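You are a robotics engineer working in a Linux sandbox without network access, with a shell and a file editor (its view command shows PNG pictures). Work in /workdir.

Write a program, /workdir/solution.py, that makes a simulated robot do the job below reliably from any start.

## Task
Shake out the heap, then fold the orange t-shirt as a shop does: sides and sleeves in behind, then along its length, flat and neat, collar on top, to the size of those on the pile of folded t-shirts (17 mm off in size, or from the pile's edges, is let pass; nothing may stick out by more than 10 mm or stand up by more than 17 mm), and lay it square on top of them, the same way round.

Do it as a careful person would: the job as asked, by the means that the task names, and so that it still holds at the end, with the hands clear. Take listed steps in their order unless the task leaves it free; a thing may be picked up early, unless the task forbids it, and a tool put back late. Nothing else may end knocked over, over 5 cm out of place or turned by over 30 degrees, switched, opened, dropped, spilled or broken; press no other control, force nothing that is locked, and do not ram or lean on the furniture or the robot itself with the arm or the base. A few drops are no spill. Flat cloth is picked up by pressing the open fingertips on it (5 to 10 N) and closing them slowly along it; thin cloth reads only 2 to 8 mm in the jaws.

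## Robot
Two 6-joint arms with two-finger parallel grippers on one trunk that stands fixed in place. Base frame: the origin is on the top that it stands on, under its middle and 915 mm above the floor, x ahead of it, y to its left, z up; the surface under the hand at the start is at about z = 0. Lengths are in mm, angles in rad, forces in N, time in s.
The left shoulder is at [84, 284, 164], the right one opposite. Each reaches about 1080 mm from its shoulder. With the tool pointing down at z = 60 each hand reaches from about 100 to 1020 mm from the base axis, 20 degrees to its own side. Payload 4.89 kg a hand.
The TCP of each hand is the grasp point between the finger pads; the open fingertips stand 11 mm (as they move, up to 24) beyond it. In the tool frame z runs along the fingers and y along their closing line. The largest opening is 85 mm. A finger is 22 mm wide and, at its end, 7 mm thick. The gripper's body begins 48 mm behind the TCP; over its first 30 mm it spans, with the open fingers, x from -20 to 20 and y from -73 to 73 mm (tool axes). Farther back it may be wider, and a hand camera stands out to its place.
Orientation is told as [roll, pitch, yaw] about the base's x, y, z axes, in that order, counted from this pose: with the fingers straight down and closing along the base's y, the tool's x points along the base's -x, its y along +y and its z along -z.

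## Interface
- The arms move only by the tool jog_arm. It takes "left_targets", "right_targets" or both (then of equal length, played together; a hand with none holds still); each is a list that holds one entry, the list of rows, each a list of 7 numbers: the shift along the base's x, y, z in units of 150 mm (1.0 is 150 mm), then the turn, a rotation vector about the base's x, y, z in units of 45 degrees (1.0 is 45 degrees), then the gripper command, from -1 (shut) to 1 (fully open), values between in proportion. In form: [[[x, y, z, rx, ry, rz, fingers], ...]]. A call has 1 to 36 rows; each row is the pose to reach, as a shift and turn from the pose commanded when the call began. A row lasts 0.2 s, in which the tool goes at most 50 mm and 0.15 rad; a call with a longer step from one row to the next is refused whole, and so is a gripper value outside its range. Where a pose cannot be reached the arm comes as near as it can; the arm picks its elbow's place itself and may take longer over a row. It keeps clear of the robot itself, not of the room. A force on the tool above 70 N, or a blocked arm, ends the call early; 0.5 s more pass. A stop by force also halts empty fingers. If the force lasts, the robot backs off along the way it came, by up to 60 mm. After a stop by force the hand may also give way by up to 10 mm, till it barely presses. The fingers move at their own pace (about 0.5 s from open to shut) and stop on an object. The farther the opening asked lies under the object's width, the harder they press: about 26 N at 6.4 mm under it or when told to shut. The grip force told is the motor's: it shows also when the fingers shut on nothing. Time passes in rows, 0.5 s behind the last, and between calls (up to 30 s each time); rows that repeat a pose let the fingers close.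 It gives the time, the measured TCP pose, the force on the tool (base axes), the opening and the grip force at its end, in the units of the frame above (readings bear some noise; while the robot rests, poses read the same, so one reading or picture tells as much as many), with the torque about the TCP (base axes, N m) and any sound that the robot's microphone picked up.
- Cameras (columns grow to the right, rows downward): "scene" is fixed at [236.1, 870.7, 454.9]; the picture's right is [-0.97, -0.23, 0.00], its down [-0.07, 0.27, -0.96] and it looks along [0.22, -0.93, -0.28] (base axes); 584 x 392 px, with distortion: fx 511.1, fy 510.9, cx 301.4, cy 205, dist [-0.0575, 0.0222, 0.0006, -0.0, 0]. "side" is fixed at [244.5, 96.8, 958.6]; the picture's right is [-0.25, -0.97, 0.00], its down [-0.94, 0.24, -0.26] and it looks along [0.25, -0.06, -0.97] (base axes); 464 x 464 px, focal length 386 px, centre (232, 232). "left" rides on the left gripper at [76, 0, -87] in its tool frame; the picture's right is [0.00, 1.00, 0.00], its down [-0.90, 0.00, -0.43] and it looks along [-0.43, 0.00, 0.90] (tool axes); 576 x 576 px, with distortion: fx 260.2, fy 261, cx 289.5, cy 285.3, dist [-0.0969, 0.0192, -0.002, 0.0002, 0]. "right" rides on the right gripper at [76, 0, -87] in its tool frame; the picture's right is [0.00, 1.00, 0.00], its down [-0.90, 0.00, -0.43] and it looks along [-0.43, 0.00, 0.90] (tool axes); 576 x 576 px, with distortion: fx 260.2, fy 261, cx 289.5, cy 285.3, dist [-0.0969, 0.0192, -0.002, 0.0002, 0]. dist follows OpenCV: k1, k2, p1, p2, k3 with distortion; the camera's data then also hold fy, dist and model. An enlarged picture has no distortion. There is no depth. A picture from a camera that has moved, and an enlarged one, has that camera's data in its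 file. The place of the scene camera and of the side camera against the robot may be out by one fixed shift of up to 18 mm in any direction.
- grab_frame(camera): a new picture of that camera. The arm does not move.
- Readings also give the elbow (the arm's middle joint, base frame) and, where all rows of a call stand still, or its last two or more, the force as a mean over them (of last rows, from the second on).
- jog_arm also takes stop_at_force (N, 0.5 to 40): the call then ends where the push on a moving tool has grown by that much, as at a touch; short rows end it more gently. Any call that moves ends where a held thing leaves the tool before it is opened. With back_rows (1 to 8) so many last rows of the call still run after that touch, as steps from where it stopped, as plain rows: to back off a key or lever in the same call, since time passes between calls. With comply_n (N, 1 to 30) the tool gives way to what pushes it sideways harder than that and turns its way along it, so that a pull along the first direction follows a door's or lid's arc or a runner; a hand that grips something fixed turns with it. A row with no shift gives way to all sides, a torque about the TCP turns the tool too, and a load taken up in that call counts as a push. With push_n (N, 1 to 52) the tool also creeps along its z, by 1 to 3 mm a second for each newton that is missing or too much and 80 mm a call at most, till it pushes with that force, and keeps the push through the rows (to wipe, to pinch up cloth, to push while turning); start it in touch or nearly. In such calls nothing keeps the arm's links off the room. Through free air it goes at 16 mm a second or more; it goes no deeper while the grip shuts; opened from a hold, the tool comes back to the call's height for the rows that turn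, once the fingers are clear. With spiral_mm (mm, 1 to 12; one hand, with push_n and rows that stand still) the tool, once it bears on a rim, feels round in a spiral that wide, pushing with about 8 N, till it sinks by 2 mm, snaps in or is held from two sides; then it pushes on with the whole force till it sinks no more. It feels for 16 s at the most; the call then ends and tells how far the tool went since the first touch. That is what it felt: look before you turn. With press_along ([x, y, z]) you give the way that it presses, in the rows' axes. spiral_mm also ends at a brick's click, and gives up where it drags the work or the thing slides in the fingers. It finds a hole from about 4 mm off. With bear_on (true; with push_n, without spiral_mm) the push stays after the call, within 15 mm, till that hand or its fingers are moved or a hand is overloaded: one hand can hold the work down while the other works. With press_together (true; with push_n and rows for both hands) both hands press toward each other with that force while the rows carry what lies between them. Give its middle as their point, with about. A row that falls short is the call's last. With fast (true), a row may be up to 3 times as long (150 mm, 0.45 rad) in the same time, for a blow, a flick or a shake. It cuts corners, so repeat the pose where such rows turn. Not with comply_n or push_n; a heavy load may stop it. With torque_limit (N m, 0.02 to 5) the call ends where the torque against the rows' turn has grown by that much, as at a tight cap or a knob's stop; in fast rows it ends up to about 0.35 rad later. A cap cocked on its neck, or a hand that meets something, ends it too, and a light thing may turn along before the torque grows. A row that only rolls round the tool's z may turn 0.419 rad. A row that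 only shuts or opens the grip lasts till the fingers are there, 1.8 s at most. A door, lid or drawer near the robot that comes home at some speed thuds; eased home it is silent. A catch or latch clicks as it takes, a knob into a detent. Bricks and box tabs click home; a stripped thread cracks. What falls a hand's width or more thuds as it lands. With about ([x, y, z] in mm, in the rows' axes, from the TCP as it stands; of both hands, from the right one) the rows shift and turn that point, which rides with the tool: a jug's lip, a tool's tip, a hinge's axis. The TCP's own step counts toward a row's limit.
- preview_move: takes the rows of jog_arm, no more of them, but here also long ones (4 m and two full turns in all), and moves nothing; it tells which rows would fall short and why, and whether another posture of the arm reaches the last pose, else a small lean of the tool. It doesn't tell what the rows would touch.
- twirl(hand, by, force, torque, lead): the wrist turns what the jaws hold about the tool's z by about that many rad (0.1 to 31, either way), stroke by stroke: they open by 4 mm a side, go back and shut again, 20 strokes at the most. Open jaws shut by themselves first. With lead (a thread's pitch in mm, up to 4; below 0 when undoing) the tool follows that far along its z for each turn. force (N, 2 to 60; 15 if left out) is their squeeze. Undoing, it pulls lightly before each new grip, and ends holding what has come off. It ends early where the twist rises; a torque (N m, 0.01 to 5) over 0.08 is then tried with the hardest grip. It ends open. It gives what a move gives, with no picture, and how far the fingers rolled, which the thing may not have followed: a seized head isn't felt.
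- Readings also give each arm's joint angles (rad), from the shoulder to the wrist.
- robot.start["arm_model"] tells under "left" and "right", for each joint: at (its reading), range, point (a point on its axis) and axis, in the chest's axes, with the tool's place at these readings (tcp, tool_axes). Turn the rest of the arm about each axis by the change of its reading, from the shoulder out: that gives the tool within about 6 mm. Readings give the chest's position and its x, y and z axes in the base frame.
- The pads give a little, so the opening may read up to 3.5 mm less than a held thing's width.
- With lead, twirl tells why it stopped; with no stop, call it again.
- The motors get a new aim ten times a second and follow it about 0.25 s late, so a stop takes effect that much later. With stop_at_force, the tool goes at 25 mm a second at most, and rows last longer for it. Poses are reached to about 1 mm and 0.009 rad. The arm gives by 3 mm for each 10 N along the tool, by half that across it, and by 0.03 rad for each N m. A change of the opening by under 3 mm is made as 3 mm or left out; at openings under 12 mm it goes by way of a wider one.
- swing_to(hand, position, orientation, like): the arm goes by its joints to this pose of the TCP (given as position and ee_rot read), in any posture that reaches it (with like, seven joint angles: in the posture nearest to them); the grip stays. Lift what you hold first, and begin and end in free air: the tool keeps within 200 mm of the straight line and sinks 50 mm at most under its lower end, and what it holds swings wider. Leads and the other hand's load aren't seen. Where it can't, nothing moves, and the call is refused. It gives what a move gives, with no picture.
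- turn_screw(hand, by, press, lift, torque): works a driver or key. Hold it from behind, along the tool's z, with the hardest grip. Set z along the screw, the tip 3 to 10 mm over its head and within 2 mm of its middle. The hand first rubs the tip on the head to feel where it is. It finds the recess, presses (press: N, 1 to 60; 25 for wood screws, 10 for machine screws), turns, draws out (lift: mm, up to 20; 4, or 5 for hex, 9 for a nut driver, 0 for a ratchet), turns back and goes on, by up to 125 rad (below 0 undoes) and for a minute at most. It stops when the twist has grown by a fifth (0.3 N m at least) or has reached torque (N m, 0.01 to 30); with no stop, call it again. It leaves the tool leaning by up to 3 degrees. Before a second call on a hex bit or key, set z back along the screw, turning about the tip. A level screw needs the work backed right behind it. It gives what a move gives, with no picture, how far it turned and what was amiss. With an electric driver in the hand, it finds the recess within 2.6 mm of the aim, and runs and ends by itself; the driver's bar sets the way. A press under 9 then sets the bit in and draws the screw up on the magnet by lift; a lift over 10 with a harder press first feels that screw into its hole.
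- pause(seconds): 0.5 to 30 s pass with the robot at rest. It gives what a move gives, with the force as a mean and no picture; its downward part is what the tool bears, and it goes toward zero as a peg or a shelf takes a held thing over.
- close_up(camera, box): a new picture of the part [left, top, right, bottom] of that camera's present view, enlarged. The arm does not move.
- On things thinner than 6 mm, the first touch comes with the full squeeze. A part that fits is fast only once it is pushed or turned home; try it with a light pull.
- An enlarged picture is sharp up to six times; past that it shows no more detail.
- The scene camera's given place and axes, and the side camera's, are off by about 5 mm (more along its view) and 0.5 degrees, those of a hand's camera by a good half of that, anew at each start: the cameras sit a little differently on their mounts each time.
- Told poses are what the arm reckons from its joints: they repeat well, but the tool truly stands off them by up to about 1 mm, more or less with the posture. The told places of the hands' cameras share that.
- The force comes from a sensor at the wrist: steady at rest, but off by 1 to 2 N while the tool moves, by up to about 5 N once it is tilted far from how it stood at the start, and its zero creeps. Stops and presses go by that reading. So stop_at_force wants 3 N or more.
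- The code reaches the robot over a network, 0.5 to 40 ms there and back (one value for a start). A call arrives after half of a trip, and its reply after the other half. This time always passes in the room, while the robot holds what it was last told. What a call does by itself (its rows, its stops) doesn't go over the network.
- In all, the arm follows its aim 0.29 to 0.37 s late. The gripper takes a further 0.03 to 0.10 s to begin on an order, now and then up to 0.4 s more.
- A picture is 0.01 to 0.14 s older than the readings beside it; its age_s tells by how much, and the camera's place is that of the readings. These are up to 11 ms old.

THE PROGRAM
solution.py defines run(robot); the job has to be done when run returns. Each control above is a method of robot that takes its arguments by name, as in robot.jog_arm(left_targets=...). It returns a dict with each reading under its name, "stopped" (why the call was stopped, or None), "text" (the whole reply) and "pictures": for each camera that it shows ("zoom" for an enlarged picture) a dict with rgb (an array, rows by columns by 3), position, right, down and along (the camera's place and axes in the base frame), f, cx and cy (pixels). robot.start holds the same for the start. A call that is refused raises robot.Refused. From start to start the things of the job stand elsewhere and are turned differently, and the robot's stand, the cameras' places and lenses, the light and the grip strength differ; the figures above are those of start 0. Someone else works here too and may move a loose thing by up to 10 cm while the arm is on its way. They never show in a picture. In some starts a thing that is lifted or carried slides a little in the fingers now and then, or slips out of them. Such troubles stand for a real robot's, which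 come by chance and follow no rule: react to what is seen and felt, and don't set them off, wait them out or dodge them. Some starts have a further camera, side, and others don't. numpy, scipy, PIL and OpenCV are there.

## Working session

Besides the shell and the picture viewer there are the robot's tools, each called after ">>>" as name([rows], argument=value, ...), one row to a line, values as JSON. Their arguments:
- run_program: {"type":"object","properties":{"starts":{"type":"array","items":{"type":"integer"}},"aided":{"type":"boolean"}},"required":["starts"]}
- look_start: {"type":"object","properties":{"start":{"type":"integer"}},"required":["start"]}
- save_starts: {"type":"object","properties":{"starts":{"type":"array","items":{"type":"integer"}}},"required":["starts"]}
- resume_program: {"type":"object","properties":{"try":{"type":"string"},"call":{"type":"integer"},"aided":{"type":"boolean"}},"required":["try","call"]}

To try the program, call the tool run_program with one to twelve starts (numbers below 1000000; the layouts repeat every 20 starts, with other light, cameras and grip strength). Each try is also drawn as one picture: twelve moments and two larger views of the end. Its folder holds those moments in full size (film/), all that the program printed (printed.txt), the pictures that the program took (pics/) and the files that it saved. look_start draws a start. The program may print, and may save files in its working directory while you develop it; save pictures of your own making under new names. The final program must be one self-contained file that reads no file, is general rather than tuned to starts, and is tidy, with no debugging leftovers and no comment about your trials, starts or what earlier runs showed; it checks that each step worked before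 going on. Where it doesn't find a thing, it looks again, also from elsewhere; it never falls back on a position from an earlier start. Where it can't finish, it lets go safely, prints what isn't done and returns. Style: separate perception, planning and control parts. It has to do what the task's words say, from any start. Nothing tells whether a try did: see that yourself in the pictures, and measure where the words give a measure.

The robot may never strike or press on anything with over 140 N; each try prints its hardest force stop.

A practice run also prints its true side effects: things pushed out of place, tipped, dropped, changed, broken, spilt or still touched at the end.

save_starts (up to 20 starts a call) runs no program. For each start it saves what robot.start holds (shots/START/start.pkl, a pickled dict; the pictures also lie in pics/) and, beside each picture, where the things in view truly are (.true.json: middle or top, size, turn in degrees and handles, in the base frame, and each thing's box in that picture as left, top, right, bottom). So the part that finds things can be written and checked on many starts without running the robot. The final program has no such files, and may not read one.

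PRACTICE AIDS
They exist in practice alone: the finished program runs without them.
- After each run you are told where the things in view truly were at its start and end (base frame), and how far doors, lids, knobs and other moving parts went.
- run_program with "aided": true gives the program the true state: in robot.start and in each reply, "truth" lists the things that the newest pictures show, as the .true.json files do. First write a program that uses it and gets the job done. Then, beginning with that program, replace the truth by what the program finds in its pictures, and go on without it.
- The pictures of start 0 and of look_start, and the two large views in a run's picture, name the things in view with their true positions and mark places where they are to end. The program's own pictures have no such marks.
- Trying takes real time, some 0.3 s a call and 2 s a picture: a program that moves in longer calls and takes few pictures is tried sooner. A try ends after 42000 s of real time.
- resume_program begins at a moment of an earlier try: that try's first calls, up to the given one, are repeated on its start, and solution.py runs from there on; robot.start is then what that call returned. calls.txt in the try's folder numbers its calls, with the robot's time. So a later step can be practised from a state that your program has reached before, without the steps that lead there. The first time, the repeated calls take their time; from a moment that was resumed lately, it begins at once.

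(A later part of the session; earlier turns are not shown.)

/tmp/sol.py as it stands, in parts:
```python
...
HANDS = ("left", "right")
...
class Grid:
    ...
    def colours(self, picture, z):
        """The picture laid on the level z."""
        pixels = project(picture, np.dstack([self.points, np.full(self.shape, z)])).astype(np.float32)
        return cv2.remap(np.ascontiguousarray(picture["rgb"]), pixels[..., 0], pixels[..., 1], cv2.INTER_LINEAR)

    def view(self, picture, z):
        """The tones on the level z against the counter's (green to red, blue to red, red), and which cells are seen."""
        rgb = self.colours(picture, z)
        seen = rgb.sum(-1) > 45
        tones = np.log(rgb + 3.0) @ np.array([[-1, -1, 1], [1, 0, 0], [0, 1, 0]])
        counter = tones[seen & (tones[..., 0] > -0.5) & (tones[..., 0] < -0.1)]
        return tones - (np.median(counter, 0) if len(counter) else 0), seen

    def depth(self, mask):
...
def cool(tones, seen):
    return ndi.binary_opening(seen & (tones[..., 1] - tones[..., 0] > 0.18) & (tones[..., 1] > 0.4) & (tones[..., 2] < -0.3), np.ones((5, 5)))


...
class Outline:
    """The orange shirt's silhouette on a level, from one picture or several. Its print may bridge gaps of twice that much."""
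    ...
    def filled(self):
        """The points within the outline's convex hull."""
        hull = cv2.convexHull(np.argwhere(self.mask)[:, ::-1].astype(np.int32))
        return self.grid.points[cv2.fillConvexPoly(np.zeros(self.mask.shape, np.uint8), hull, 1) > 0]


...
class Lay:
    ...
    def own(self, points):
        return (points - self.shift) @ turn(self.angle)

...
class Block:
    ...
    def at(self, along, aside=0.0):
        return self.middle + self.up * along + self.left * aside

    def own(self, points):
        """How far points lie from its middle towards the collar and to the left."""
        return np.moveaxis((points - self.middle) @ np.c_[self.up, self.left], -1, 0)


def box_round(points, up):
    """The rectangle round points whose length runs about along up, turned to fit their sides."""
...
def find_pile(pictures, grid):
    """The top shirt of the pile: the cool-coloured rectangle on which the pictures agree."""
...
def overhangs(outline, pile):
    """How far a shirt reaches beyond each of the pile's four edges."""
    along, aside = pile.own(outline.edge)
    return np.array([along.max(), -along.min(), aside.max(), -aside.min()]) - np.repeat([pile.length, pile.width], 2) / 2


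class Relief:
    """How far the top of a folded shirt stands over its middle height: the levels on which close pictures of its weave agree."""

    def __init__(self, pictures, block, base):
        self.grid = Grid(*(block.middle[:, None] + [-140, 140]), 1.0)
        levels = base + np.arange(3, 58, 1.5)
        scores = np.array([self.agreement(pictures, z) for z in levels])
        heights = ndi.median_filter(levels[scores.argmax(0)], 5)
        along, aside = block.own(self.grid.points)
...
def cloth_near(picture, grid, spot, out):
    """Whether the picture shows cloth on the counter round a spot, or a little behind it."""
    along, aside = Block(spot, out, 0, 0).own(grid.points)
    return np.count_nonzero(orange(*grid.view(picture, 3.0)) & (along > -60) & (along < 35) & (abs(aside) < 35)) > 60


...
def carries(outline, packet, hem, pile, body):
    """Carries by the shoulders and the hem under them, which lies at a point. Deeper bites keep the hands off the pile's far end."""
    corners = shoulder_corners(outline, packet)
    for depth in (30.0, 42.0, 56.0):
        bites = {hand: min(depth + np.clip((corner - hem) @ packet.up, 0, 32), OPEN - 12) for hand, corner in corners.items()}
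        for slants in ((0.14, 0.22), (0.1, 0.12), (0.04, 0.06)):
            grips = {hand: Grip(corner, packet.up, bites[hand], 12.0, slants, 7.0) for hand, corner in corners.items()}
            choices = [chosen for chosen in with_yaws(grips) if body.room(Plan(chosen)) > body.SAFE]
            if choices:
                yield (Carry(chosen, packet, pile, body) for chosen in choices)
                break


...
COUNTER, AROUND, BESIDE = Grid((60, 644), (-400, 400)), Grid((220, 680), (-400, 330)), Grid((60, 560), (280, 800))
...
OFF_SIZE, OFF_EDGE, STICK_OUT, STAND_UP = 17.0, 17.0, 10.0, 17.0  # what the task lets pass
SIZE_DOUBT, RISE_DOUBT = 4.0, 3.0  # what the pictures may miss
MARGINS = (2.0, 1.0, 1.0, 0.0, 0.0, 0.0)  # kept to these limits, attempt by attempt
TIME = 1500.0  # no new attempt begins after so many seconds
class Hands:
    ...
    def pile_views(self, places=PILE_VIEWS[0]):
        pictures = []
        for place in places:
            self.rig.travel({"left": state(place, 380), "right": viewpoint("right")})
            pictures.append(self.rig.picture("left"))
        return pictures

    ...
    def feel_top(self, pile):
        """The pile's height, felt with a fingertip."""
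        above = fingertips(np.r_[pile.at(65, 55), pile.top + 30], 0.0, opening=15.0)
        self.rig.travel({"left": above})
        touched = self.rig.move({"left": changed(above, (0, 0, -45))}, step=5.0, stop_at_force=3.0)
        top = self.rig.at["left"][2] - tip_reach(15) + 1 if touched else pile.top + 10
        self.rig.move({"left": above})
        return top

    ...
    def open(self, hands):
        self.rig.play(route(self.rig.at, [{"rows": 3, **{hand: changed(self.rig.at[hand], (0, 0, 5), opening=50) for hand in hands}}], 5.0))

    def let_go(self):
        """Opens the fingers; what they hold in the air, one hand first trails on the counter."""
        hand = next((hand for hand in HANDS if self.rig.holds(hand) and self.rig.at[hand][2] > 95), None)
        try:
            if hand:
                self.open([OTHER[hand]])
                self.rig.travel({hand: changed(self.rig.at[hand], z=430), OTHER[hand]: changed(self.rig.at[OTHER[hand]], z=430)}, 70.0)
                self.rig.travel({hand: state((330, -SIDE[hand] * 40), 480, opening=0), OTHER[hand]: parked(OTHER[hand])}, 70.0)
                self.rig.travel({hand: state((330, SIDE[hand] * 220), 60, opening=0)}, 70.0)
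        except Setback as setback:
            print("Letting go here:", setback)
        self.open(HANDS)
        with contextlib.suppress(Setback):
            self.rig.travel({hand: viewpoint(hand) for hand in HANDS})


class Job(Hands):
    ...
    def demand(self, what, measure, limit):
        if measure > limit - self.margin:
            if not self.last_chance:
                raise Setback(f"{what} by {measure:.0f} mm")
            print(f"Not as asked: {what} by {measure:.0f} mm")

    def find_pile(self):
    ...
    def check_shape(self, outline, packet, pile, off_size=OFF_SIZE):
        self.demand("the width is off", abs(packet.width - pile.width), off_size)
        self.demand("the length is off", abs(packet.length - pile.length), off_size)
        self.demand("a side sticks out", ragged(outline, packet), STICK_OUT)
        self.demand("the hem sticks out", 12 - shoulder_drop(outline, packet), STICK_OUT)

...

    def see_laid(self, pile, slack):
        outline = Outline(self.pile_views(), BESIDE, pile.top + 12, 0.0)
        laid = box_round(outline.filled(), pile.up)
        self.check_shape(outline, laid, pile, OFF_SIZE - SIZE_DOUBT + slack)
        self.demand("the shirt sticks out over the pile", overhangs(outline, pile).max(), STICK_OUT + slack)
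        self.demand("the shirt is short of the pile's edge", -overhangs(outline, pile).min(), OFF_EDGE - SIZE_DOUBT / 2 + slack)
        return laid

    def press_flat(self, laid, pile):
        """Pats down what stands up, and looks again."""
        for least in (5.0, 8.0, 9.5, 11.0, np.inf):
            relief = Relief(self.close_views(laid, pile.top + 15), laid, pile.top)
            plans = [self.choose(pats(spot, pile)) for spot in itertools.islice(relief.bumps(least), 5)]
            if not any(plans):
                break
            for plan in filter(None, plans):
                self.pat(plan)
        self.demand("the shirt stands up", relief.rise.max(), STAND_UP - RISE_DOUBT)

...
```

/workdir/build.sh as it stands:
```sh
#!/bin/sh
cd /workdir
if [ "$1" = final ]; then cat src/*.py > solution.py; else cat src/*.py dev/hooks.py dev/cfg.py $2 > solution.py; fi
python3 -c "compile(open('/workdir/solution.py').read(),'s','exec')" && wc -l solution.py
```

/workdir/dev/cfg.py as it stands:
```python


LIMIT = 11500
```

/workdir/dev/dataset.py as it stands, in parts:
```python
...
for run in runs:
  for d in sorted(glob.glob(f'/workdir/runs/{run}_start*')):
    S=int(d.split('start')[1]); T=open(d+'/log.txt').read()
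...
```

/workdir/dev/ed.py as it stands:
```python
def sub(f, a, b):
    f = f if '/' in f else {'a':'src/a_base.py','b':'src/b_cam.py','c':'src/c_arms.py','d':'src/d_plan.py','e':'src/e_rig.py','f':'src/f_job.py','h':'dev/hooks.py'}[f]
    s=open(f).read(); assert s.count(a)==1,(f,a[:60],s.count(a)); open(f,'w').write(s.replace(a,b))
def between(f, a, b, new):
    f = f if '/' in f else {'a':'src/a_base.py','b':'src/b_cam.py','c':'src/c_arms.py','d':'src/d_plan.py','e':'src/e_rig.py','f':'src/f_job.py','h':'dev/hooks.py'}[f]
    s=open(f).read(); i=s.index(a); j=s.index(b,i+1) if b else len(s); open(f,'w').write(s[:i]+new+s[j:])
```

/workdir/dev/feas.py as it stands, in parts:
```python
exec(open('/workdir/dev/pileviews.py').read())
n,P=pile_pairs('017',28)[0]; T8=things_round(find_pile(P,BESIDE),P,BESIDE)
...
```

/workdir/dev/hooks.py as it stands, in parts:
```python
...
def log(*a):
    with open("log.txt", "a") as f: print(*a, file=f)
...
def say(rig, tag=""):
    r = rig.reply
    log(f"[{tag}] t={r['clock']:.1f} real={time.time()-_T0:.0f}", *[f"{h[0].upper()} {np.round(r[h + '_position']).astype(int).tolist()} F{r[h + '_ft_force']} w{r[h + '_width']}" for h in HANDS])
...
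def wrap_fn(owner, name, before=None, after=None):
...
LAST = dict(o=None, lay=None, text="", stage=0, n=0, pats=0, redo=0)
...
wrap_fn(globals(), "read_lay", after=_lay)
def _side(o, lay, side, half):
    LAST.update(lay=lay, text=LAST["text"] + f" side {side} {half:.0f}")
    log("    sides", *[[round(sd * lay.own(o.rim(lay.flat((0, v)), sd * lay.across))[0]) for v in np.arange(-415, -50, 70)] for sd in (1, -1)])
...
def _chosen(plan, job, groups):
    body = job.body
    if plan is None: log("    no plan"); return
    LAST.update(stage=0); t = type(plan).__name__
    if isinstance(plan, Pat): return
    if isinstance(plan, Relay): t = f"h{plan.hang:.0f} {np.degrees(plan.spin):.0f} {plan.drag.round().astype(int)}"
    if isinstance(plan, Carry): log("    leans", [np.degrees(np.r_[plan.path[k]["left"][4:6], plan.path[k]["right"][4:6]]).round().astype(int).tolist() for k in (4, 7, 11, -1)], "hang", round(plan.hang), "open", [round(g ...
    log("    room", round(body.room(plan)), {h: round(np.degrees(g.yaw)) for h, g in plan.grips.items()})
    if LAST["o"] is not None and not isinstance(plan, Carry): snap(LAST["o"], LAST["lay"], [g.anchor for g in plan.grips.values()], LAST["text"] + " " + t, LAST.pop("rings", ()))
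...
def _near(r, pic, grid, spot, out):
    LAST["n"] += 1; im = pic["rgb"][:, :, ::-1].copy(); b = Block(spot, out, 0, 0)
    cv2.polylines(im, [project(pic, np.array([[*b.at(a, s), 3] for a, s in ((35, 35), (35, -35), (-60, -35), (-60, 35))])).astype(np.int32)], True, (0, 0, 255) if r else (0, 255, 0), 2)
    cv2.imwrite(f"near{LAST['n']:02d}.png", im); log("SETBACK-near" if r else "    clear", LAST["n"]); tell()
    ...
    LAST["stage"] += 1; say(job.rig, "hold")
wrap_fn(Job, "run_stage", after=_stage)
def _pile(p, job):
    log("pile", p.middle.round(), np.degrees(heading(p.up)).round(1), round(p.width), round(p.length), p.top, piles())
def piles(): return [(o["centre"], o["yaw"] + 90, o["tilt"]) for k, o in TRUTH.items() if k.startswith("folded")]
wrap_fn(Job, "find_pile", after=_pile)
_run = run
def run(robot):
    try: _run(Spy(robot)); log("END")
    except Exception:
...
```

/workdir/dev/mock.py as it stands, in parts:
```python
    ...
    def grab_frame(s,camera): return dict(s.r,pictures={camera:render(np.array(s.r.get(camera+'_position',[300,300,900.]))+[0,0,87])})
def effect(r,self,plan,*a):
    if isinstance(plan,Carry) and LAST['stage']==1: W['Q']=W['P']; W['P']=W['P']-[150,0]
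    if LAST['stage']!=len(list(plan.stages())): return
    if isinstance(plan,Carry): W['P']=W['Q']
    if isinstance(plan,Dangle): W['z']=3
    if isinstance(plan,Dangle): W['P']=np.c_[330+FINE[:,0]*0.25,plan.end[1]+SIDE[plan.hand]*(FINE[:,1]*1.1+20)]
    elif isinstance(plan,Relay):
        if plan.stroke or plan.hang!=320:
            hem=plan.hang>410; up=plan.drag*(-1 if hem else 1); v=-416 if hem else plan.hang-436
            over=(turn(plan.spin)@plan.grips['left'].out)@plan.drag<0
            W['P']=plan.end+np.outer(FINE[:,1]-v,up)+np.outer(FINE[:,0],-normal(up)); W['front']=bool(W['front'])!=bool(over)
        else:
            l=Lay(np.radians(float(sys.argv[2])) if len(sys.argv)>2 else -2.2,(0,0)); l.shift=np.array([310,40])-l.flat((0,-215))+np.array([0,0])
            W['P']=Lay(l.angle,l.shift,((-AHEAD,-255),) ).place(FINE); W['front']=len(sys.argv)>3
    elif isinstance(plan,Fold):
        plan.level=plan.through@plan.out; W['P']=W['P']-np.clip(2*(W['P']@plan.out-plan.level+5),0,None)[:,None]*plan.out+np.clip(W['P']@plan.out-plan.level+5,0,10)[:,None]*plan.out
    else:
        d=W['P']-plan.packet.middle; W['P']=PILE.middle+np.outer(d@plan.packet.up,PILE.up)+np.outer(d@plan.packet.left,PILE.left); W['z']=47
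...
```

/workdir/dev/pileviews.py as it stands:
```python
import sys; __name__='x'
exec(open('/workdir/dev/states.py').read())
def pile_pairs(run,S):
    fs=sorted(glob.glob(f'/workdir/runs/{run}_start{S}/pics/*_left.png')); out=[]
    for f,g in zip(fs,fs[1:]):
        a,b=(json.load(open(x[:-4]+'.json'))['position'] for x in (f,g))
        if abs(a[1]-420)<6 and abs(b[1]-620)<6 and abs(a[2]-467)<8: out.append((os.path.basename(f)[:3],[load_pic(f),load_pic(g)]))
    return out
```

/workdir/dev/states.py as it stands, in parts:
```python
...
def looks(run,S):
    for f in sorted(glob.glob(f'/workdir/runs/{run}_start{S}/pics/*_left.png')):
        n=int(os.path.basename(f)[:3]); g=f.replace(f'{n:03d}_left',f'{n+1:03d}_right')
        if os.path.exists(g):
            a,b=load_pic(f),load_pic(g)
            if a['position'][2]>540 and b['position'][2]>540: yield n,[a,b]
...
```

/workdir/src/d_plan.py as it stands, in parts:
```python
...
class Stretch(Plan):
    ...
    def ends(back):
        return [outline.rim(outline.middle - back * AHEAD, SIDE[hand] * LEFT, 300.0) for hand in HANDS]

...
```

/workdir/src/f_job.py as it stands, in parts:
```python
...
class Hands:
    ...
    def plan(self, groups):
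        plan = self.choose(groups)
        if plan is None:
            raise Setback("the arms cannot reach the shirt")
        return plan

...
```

View /tmp/m.png

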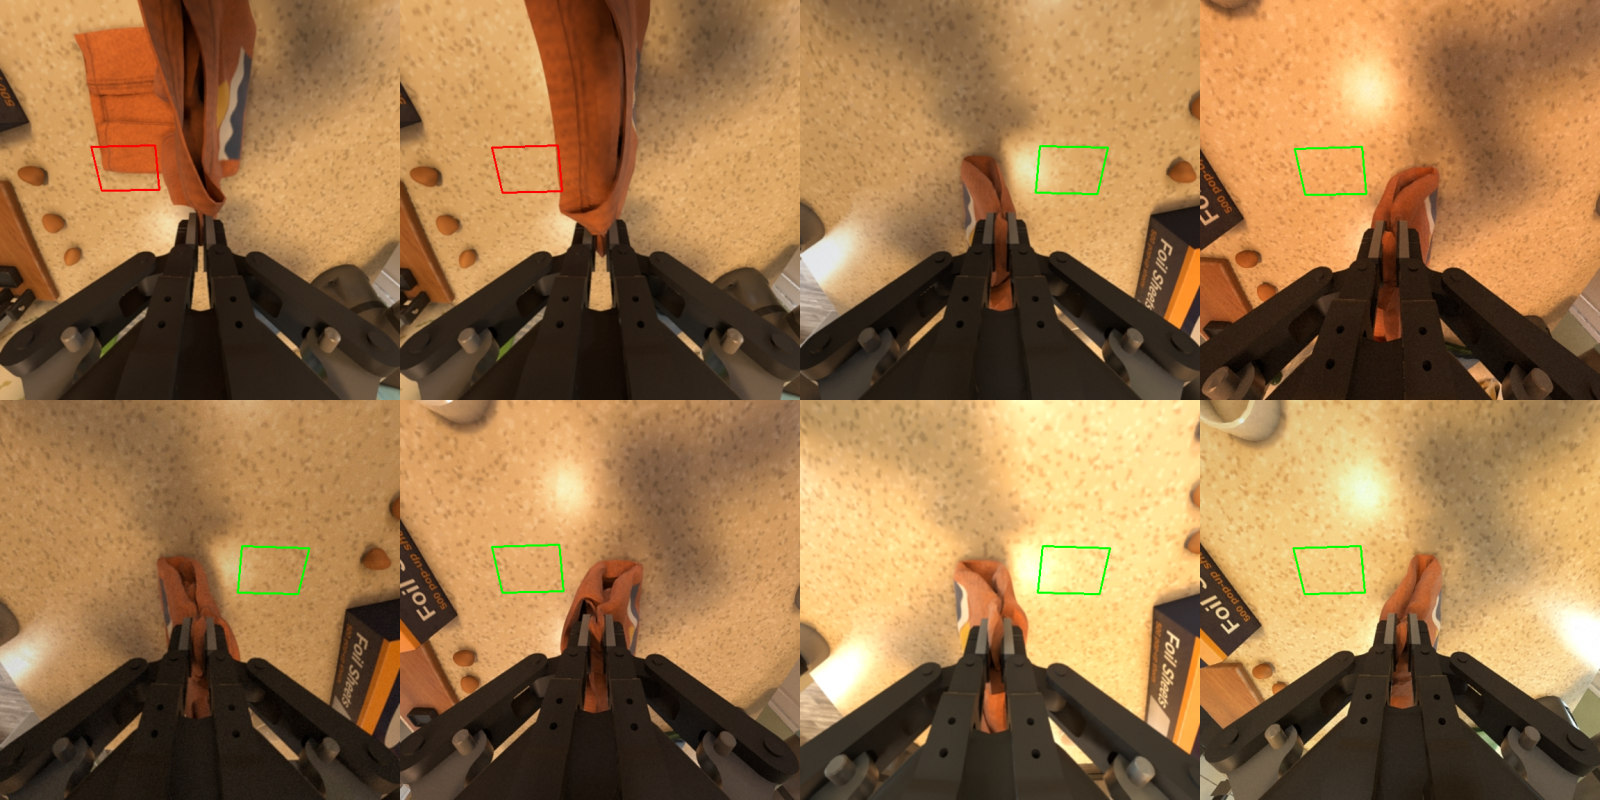

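```bash
cd /workdir && for d in runs/019_start* runs/024_start*; do grep -A5 "leans" $d/log.txt | grep -E "leans|pinched|hold|near|clear" | sed -E 's/.*(open \[[0-9, ]*\]).*/\n\1/; s/^\[(pinched|hold)\].* w([0-9.]+) R .* w([0-9.]+)/\1 \2 \3/' | tr '\n' ' ' | sed "s/^/${d##*/}: /"; echo; done | grep open
```

```text
019_start20:  open [54, 54] pinched 6.8 6.0 hold 6.8 5.5     clear 2 
019_start22:  open [42, 42] pinched 4.3 6.0 hold 4.3 6.0     clear 2 
019_start23:  open [42, 46] pinched 6.8 5.1 hold 5.9 4.9     clear 2 
019_start25:  open [48, 49] pinched 6.3 6.7 hold 6.1 6.3     clear 2 
019_start27:  open [51, 60] pinched 6.8 6.5 hold 6.5 6.5     clear 2 
019_start31:  open [42, 42] pinched 4.0 7.2 hold 4.0 6.5     clear 2 
019_start32:  open [42, 42] pinched 4.4 5.9 hold 4.0 4.4     clear 2 
019_start34:  open [42, 54] pinched 3.9 6.2 hold 3.5 5.9     clear 2 
019_start37:  open [42, 44] pinched 6.4 6.4 hold 4.4 6.4     clear 2 
019_start38:  open [63, 64] pinched 3.9 7.3 hold 3.6 7.3     clear 2 
024_start41:  open [65, 67] pinched 7.1 6.8 hold 6.8 6.5     clear 1  open [54, 59] pinched 4.4 7.5 hold 4.1 6.8     clear 3 
024_start44:  open [45, 42] pinched 6.7 6.1 hold 4.5 4.5     clear 1  open [59, 54] pinched 8.0 5.1 hold 7.2 4.8     clear 3 
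024_start48:  open [68, 62] pinched 7.3 7.6 hold 6.4 7.6     clear 1 
024_start49:  open [67, 74] pinched 7.9 7.9 hold 7.9 7.6     clear 1 
024_start50:  open [49, 54] pinched 7.2 6.1 hold 7.2 6.1     clear 1 
024_start51:  open [63, 60] pinched 7.9 7.6 hold 7.6 7.2     clear 1 
024_start53:  open [64, 66]  open [58, 63] pinched 7.5 6.4 hold 7.2 6.1     clear 1 
024_start55:  open [51, 61] pinched 6.9 7.2 hold 6.9 6.9     clear 1 
024_start56:  open [62, 74] pinched 7.1 8.1 hold 6.4 8.1     clear 1 
024_start58:  open [53, 62] pinched 6.7 7.2 hold 6.7 7.2     clear 1 
024_start59:  open [46, 43] pinched 5.7 4.3 hold 3.2 4.3 SETBACK-near 1  open [54, 54] pinched 6.8 7.3 hold 6.8 6.8 SETBACK-near 2  open [70, 73] pinched 6.8 7.6 hold 6.8 7.3     clear 3 
```

```bash
cd /workdir && cp /tmp/sol.py /tmp/sol_old.py && cat > /tmp/p.py <<'E'
exec(open('/workdir/dev/ed.py').read())
sub('b','(along > -60) & (along < 35) & (abs(aside) < 35)) > 60','(along > -40) & (along < 35) & (abs(aside) < 35)) > 80')
sub('h','((35, 35), (35, -35), (-60, -35), (-60, 35))','((35, 35), (35, -35), (-40, -35), (-40, 35))')
sub('d','for depth in (30.0, 42.0, 56.0):','for depth in (35.0, 46.0, 60.0):')
sub('b','''        return tones - (np.median(counter, 0) if len(counter) else 0), seen
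''','''        tones -= np.median(counter, 0) if len(counter) else 0
        tones[..., 0] += 4 * np.minimum(tones[..., 0] + 0.04, 0) * (rgb[..., 0] > 251)  # red at its limit hides how red it is
        return tones, seen
''')
E
python3 /tmp/p.py && cat src/*.py > /tmp/sol.py && cat > /tmp/t5.py <<'E'
import sys; A=sys.argv[1:]; sys.argv=['x']; __name__='x'
exec(open('/workdir/dev/pileviews.py').read())
old={}; exec(open('/tmp/sol_old.py').read(),old)
ims=[]
def cmp(tag,P,g,z,b):
    r=[]
    for ns in (old,globals()):
        try: r.append(ns['Outline'](P,ns[g],z,b).mask)
        except (Setback,old['Setback']): r.append(np.zeros(globals()[g].shape,bool))
    d=(r[0]^r[1]).sum()*4
    if d>500:
        print(tag,r[0].sum()*4,r[1].sum()*4,d,flush=True)
        im=globals()[g].colours(P[0],z)[:,:,::-1].copy()
        for m,c in zip(r,((255,0,0),(0,160,0))): cv2.drawContours(im,cv2.findContours(m.astype(np.uint8),cv2.RETR_EXTERNAL,cv2.CHAIN_APPROX_NONE)[0],-1,c,1)
        cv2.putText(im,tag,(5,15),0,0.5,(0,0,0)); cv2.imwrite(f'/tmp/ox/{tag}.png',cv2.resize(im,(330,260)))
for run in A:
  for d in sorted(glob.glob(f'/workdir/runs/{run}_start*')):
    S=int(d.split('start')[1])
    for n,P in looks(run,S): cmp(f'{run}_{S}_{n}',P,'COUNTER',3.0,50.0)
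    for n,P in pile_pairs(run,S): cmp(f'{run}_{S}_p{n}',P,'BESIDE',54.0,0.0)
E
rm -rf /tmp/ox; mkdir /tmp/ox; (python3 /tmp/t5.py 024 > /tmp/o1.txt & python3 /tmp/t5.py 019 016 > /tmp/o2.txt; wait); cat /tmp/o1.txt /tmp/o2.txt | tr '\n' '|'; ls /tmp/ox | wc -l
```

```text
024_44_92 141824 143576 1752|024_44_132 79028 80160 1132|024_44_227 98352 98996 644|024_44_250 109116 109928 812|024_44_p296 28484 38728 10244|024_44_p400 38348 38964 616|024_46_61 86040 86616 576|024_46_108 116116 116644 528|024_46_296 131728 132308 580|024_46_309 133980 134568 588|024_46_372 124016 124804 788|024_46_411 86568 87312 744|024_46_453 137388 138080 692|024_46_481 133068 133624 556|024_48_80 137648 138152 504|024_48_95 143124 144456 1332|024_48_107 109748 111480 1732|024_48_131 40400 41268 868|024_48_177 66768 67680 912|024_48_201 95372 96672 1300|024_48_216 135976 137756 1780|024_48_230 136992 137592 600|024_48_289 38912 39976 1064|024_48_298 38900 39704 804|024_48_351 107084 108012 928|024_48_364 145052 146292 1240|024_48_389 134260 135476 1216|024_48_402 141464 142336 872|024_48_413 106548 107936 1388|024_48_426 77624 78692 1068|024_48_445 40400 40980 580|024_48_465 86672 87504 1248|024_48_487 99692 100636 944|024_48_p154 13600 25476 11876|024_48_p162 15056 29204 14148|024_50_51 146384 147780 1396|024_50_108 76328 76860 532|024_59_334 144256 144892 636|024_59_490 79620 80140 520|019_38_34 121404 122340 936|019_38_53 142336 143244 908|019_38_65 109940 110528 588|019_38_77 76884 77492 608|016_10_p119 27408 28032 624|016_11_30 125712 127364 1652|016_11_41 139936 141448 1512|016_11_51 111196 111808 612|016_11_61 81548 82084 536|016_11_71 82044 82880 836|016_13_30 105636 106936 1300|016_13_41 142044 143540 1496|016_13_64 133228 134640 1412|016_13_75 144900 146516 1616|016_13_85 112260 113736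 1476|016_2_54 136616 137124 508|016_2_75 113460 114284 824|016_2_94 83388 84168 780|016_4_74 108256 108804 548|016_4_103 41532 42236 704|016_6_30 87140 87780 640|016_6_41 118104 118912 808|016_6_115 107172 108728 1556|016_6_124 82460 83296 836|016_6_143 43268 43996 728|64
```

```bash
cd /workdir && python3 - <<'E'
import cv2,numpy as np
t='024_44_92 024_44_p296 024_44_p400 024_48_p154 024_48_p162 024_48_131 024_48_289 024_48_107 024_48_216 016_13_75 016_4_103 016_6_143'.split()
ims=[cv2.resize(cv2.imread(f'/tmp/ox/{k}.png'),None,fx=1.2,fy=1.2) for k in t]
cv2.imwrite('/tmp/m.png',np.vstack([np.hstack(ims[i:i+4]) for i in (0,4,8)]))
E
```

```text
(no output)
```

View /tmp/m.png

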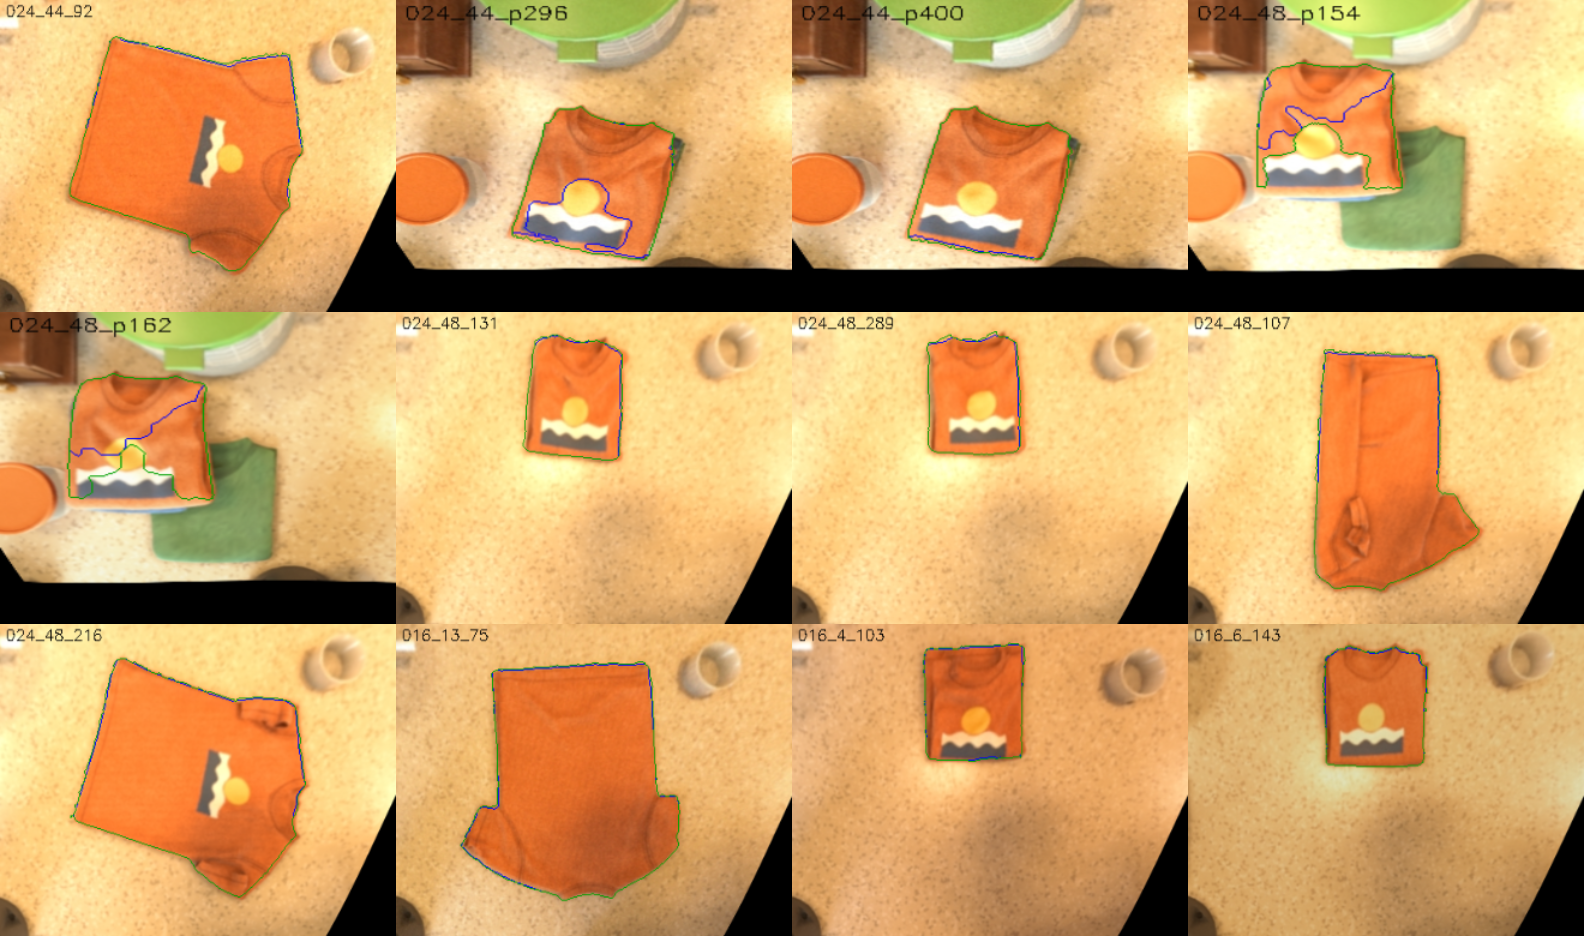

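```bash
cd /workdir && cat > /tmp/p.py <<'E'
exec(open('/workdir/dev/ed.py').read())
sub('b','''        tones[..., 0] += 4 * np.minimum(tones[..., 0] + 0.04, 0) * (rgb[..., 0] > 251)  # red at its limit hides how red it is
''','''        glaring = rgb[..., 0] > 251  # red at its limit hides how red a thing is
        tones[..., 0] += 4 * glaring * np.minimum(ndi.maximum_filter(tones[..., 0], 3) + 0.04, 0)
''')
sub('f','pile.at(65, 55)','pile.at(40, 20)')
sub('f','SIZE_DOUBT, RISE_DOUBT = 4.0, 3.0','SIZE_DOUBT, RISE_DOUBT = 3.0, 3.0')
sub('f','MARGINS = (2.0, 1.0, 1.0, 0.0, 0.0, 0.0)','MARGINS = (1.0, 1.0, 0.0, 0.0, 0.0, 0.0)')
sub('f','''        self.open(HANDS)
''','''        self.open([hand for hand in HANDS if self.rig.at[hand][6] < 20])
''')
E
python3 /tmp/p.py && cat src/*.py > /tmp/sol.py && rm -rf /tmp/ox; mkdir /tmp/ox; (python3 /tmp/t5.py 024 > /tmp/o1.txt & python3 /tmp/t5.py 019 016 > /tmp/o2.txt; wait); cat /tmp/o1.txt /tmp/o2.txt | tr '\n' '|'; grep -h "^pile\|piles" runs/024_start4[18]/log.txt | cut -c1-150; grep -h '!!' runs/024_start4[18]/log.txt | head -5 | cut -c1-200
```

```text
024_44_92 141824 142900 1076|024_44_132 79028 79888 860|024_44_p296 28484 38380 9896|024_48_95 143124 143916 792|024_48_107 109748 110736 988|024_48_201 95372 96036 664|024_48_216 135976 136960 984|024_48_289 38912 39472 560|024_48_351 107084 107688 604|024_48_364 145052 145808 756|024_48_389 134260 134984 724|024_48_413 106548 107320 772|024_48_426 77624 78376 752|024_48_465 86672 86932 676|024_48_p154 13600 25088 11488|024_48_p162 15056 28640 13584|024_50_51 146384 147024 640|016_10_p119 27408 27996 588|016_11_30 125712 126636 924|016_11_41 139936 140548 612|016_11_71 82044 82600 556|016_13_30 105636 106464 828|016_13_41 142044 142880 836|016_13_64 133228 133904 676|016_13_75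 144900 145620 720|016_13_85 112260 113136 876|016_6_115 107172 108004 832|pile [311. 588.] 23.7 189 232 32.0 [([306.0, 584.0, 31.0], 23.0, 0), ([302.0, 539.0, 10.0], 3.0, 0)]
pile [311. 585.] 23.4 189 232 32.0 [([306.0, 582.0, 31.0], 23.0, 0), ([301.0, 534.0, 10.0], 3.0, 0)]
    piles [([314.0, 586.0, 31.0], 24.0, 0), ([310.0, 540.0, 10.0], 4.0, 0)]
pile [310. 594.] 26.1 189 232 32.0 [([305.0, 591.0, 31.0], 26.0, 0), ([303.0, 545.0, 10.0], 6.0, 0)]
    piles [([314.0, 597.0, 31.0], 26.0, 0), ([312.0, 551.0, 10.0], 6.0, 0)]
pile [360. 616.] -6.3 183 234 32.0 [([360.0, 621.0, 26.0], -4.0, 7), ([266.0, 514.0, 10.0], -5.0, 0)]
pile [361. 618.] -5.6 184 236 28.0 [([361.0, 621.0, 26.0], -4.0, 7), ([266.0, 514.0, 10.0], -5.0, 0)]
    piles [([347.0, 645.0, 26.0], -1.0, 7), ([261.0, 532.0, 10.0], 0.0, 0)]
pile [345. 660.] 3.0 182 230 32.0 [([345.0, 664.0, 25.0], 5.0, 7), ([270.0, 547.0, 10.0], 4.0, 0)]
pile [345. 660.] 3.1 182 230 32.0 [([345.0, 664.0, 25.0], 5.0, 7), ([270.0, 547.0, 10.0], 4.0, 0)]
    !! 6 jog_arm 7.6 stopped in row 8 (left hand): the force on the tool changed by as much as was asked; the commanded pose now lies on the row's line, as far along as th
    !! 57 preview None  left hand would fall short: row 13, 14, 15, 16, 22, 23 (row 13: the arm would meet the other arm; short by 5.0 mm and 0.0 rad; another posture of the arm reaches the last right
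    !! 71 jog_arm 107.4 stopped in row 4 (right hand): the force on the tool changed by as much as was asked; the commanded pose now lies on the row's line, as far along as t
    !! 123 jog_arm 184.5 stopped in row 12 (left hand): the force on the tool changed by as much as was asked; the commanded pose now lies on the row's line, as far along as t
    !! 193 jog_arm 296.1 stopped in row 4 (left hand): the force on the tool changed by as much as was asked; the commanded pose now lies on the row's line, as far along as th
```

```bash
cd /workdir && cat > /tmp/p.py <<'E'
exec(open('/workdir/dev/ed.py').read())
sub('b','''class Relief:''','''def pile_showing(pictures, grid, laid, z):
    """How far the pile's top shirt is seen to reach out from under a shirt that lies on it."""
    along, aside = laid.own(grid.points)
    beyond = np.maximum(abs(along) - laid.length / 2, abs(aside) - laid.width / 2)
    blue = np.all([cool(*grid.view(picture, z)) for picture in pictures], 0)
    return beyond[ndi.binary_propagation(blue & (beyond < 12), mask=blue)].max(initial=0)


class Relief:''')
between('f','    def see_laid','    def press_flat','''    def see_laid(self, pile, slack):
        pictures = self.pile_views()
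        outline = Outline(pictures, BESIDE, pile.top + 12, 0.0)
        laid = box_round(outline.filled(), pile.up)
        short = max(-overhangs(outline, pile).min(), pile_showing(pictures, BESIDE, laid, pile.top - 10))
        self.check_shape(outline, laid, pile, OFF_SIZE - SIZE_DOUBT + slack)
        self.demand("the shirt sticks out over the pile", overhangs(outline, pile).max(), STICK_OUT + slack)
        self.demand("the shirt is short of the pile's edge", short, OFF_EDGE - SIZE_DOUBT / 2 + slack)
        return laid

''')
E
python3 /tmp/p.py && cat src/*.py > /tmp/sol.py && cat > /tmp/t6.py <<'E'
import sys; A=sys.argv[1:]; sys.argv=['x']; __name__='x'
exec(open('/workdir/dev/pileviews.py').read())
for run in A:
  for d in sorted(glob.glob(f'/workdir/runs/{run}_start*')):
    S=int(d.split('start')[1]); pile=None; out=[]
    for n,P in pile_pairs(run,S):
        try: o=Outline(P,BESIDE,54.0,0.0); assert o.area>20000 and pile is not None
        except (Setback,AssertionError): pile=find_pile(P,BESIDE) or pile; continue
        laid=box_round(o.filled(),pile.up); out.append(f"{-overhangs(o,pile).min():.0f}/{pile_showing(P,BESIDE,laid,32):.0f}")
    print(run,S,*out,end=' | ',flush=True)
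E
(python3 /tmp/t6.py 024 > /tmp/o1.txt & python3 /tmp/t6.py 019 016 > /tmp/o2.txt; wait); cat /tmp/o1.txt /tmp/o2.txt
```

```text
024 41 20/0 20/0 24/15 23/10 | 024 44 8/3 9/3 3/0 4/0 | 024 46 | 024 48 16/1 16/0 | 024 49 8/0 10/0 | 024 50 6/0 6/0 | 024 51 6/0 5/0 | 024 53 7/0 7/0 | 024 55 9/0 7/0 7/0 | 024 56 5/0 4/0 | 024 58 8/0 7/0 | 024 59 5/0 | 019 20 1/0 | 019 22 10/4 | 019 23 13/1 | 019 25 5/0 | 019 27 5/0 | 019 31 12/3 | 019 32 7/0 | 019 34 6/4 | 019 36 | 019 37 11/0 | 019 38 12/10 | 019 39 | 016 0 | 016 10 12/0 | 016 11 12/0 | 016 13 10/10 | 016 15 | 016 16 | 016 2 | 016 4 14/8 | 016 5 | 016 6 10/0 | 016 7 19/6 | 016 9 8/0 | 
```

```bash
cd /workdir && cat > /tmp/p.py <<'E'
exec(open('/workdir/dev/ed.py').read())
sub('dev/mock.py','''def effect(r,self,plan,*a):
''','''_lf=lies_flat
def lies_flat(o,lay,done,k): return _lf(o,lay,done,k) and k>1
def effect(r,self,plan,*a):
    if isinstance(plan,Stretch): return
''')
sub('h','''wrap_fn(Job, "run_stage", after=_stage)
''','''wrap_fn(Job, "run_stage", after=_stage)
def _stretched(r, job, plan): log("    pulled", [round((plan.ends[h] - g.anchor) @ g.out) for h, g in plan.grips.items()])
wrap_fn(Job, "stretch", after=_stretched)
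wrap_fn(globals(), "tip_of", before=lambda s: None)
def _taut(r, rig, *a, **k):
    if k.get("stop_at_force") == 4.0: say(rig, "taut")
wrap_fn(Rig, "move", after=_taut)
''')
sub('h','''wrap_fn(globals(), "tip_of", before=lambda s: None)
''','')
sub('h','''    if isinstance(plan, Carry): log("    leans"''','''    if isinstance(plan, Fold) and LAST.get("gate"): return
    if isinstance(plan, Carry): log("    leans"''')
sub('h','''def _side(o, lay, side, half):
''','''def _gate(ok, *a): LAST["gate"] = ok
wrap_fn(globals(), "lies_flat", after=_gate)
wrap_fn(Job, "fold_sides", before=lambda *a: LAST.update(gate=False))
def _side(o, lay, side, half):
    if LAST.get("gate"): return
''')
E
python3 /tmp/p.py && ./build.sh && python3 dev/mock.py 20
```

```text
1666 solution.py
pile [302. 514.] 3.0 193 236 32.0 []
    room 57 {'right': 48}
  v1 s20 v1  Dangle
    room 16 {'left': -142, 'right': 0}
  v2 s20 v2  h320 -2 [-1  0]
    room 28 {'left': 54, 'right': 54}
  v3 s20 v3 m840 b189 f0 h380 -60 [0 1]
    room 53 {'left': -6, 'right': -6}
  v4 s20 v4 m1656 b3 f1 h416 -84 [1 0]
    room 17 {'left': 0, 'right': 0}
  v5 s20 v5 m1656 b3 f0 Stretch
    pulled [31, 30]
    room 18 {'left': 0, 'right': 0}
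  v6 s20 v6 m1656 b3 f0 h320 -0 [-1  0]
    room 28 {'left': 54, 'right': 54}
  v7 s20 v7 m840 b189 f0 h380 -60 [0 1]
    room 53 {'left': -6, 'right': -6}
  v8 s20 v8 m1656 b3 f1 h416 -84 [1 0]
    room 17 {'left': 0, 'right': 0}
  v9 s20 v9 m1656 b3 f0 Stretch
    pulled [31, 30]
    sides [158, 160, 162, 164, 200, 179] [157, 160, 163, 163, 200, 182]
    room 17 {'left': 0, 'right': 0}
  v10 s20 v10 m1656 b3 f0 side 1 91 Fold
    sides [85, 85, 89, 89, 91, 93] [158, 158, 162, 164, 200, 181]
    room 36 {'left': 0, 'right': 0}
  v11 s20 v11  side -1 91 Fold
    widths [169, 171, 177, 179, 183, 187]
    room 20 {'left': -90, 'right': 90}
  v12 s20 v12 strip 178 x 436 r6 Fold
  v13 s20 v13 packet 182 x 238 r4 d14
pile [302. 514.] 3.0 193 236 32.0 []
    leans [[-29, -2, -12, 17], [-46, 9, -41, 15], [-23, -1, -18, 11], [0, 0, -6, 11]] hang 159 open [78, 79] (0.14, 0.22)
    room 22 {'left': -91, 'right': 89}
    clear 1
    clear 2
  v14 s20 v14 laid 183 x 238 r3 d13 o[3,1,1,-3] 2
    piles []
    relief 3 rise 0.0
    pat [242.9, 469.6, 70.5, 0.0, -0.2, -0.0, 35.0] 210.4
    pat [358.3, 549.6, 70.9, 0.0, -0.0, -0.0, 35.0] 215.8
    relief 4 rise 0.0
    pat [242.9, 469.6, 70.5, 0.0, -0.2, -0.0, 35.0] 224.70000000000005
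    pat [358.3, 549.6, 70.9, 0.0, -0.0, -0.0, 35.0] 230.10000000000005
    relief 5 rise 0.0
  v15 s20 v15 laid 183 x 238 r3 d13 o[3,1,1,-3] 2
    piles []
END
clock 235 calls 136 cpu 19
```

```bash
cd /workdir && cp -r src src_025 && ./build.sh
```

```text
1666 solution.py
```

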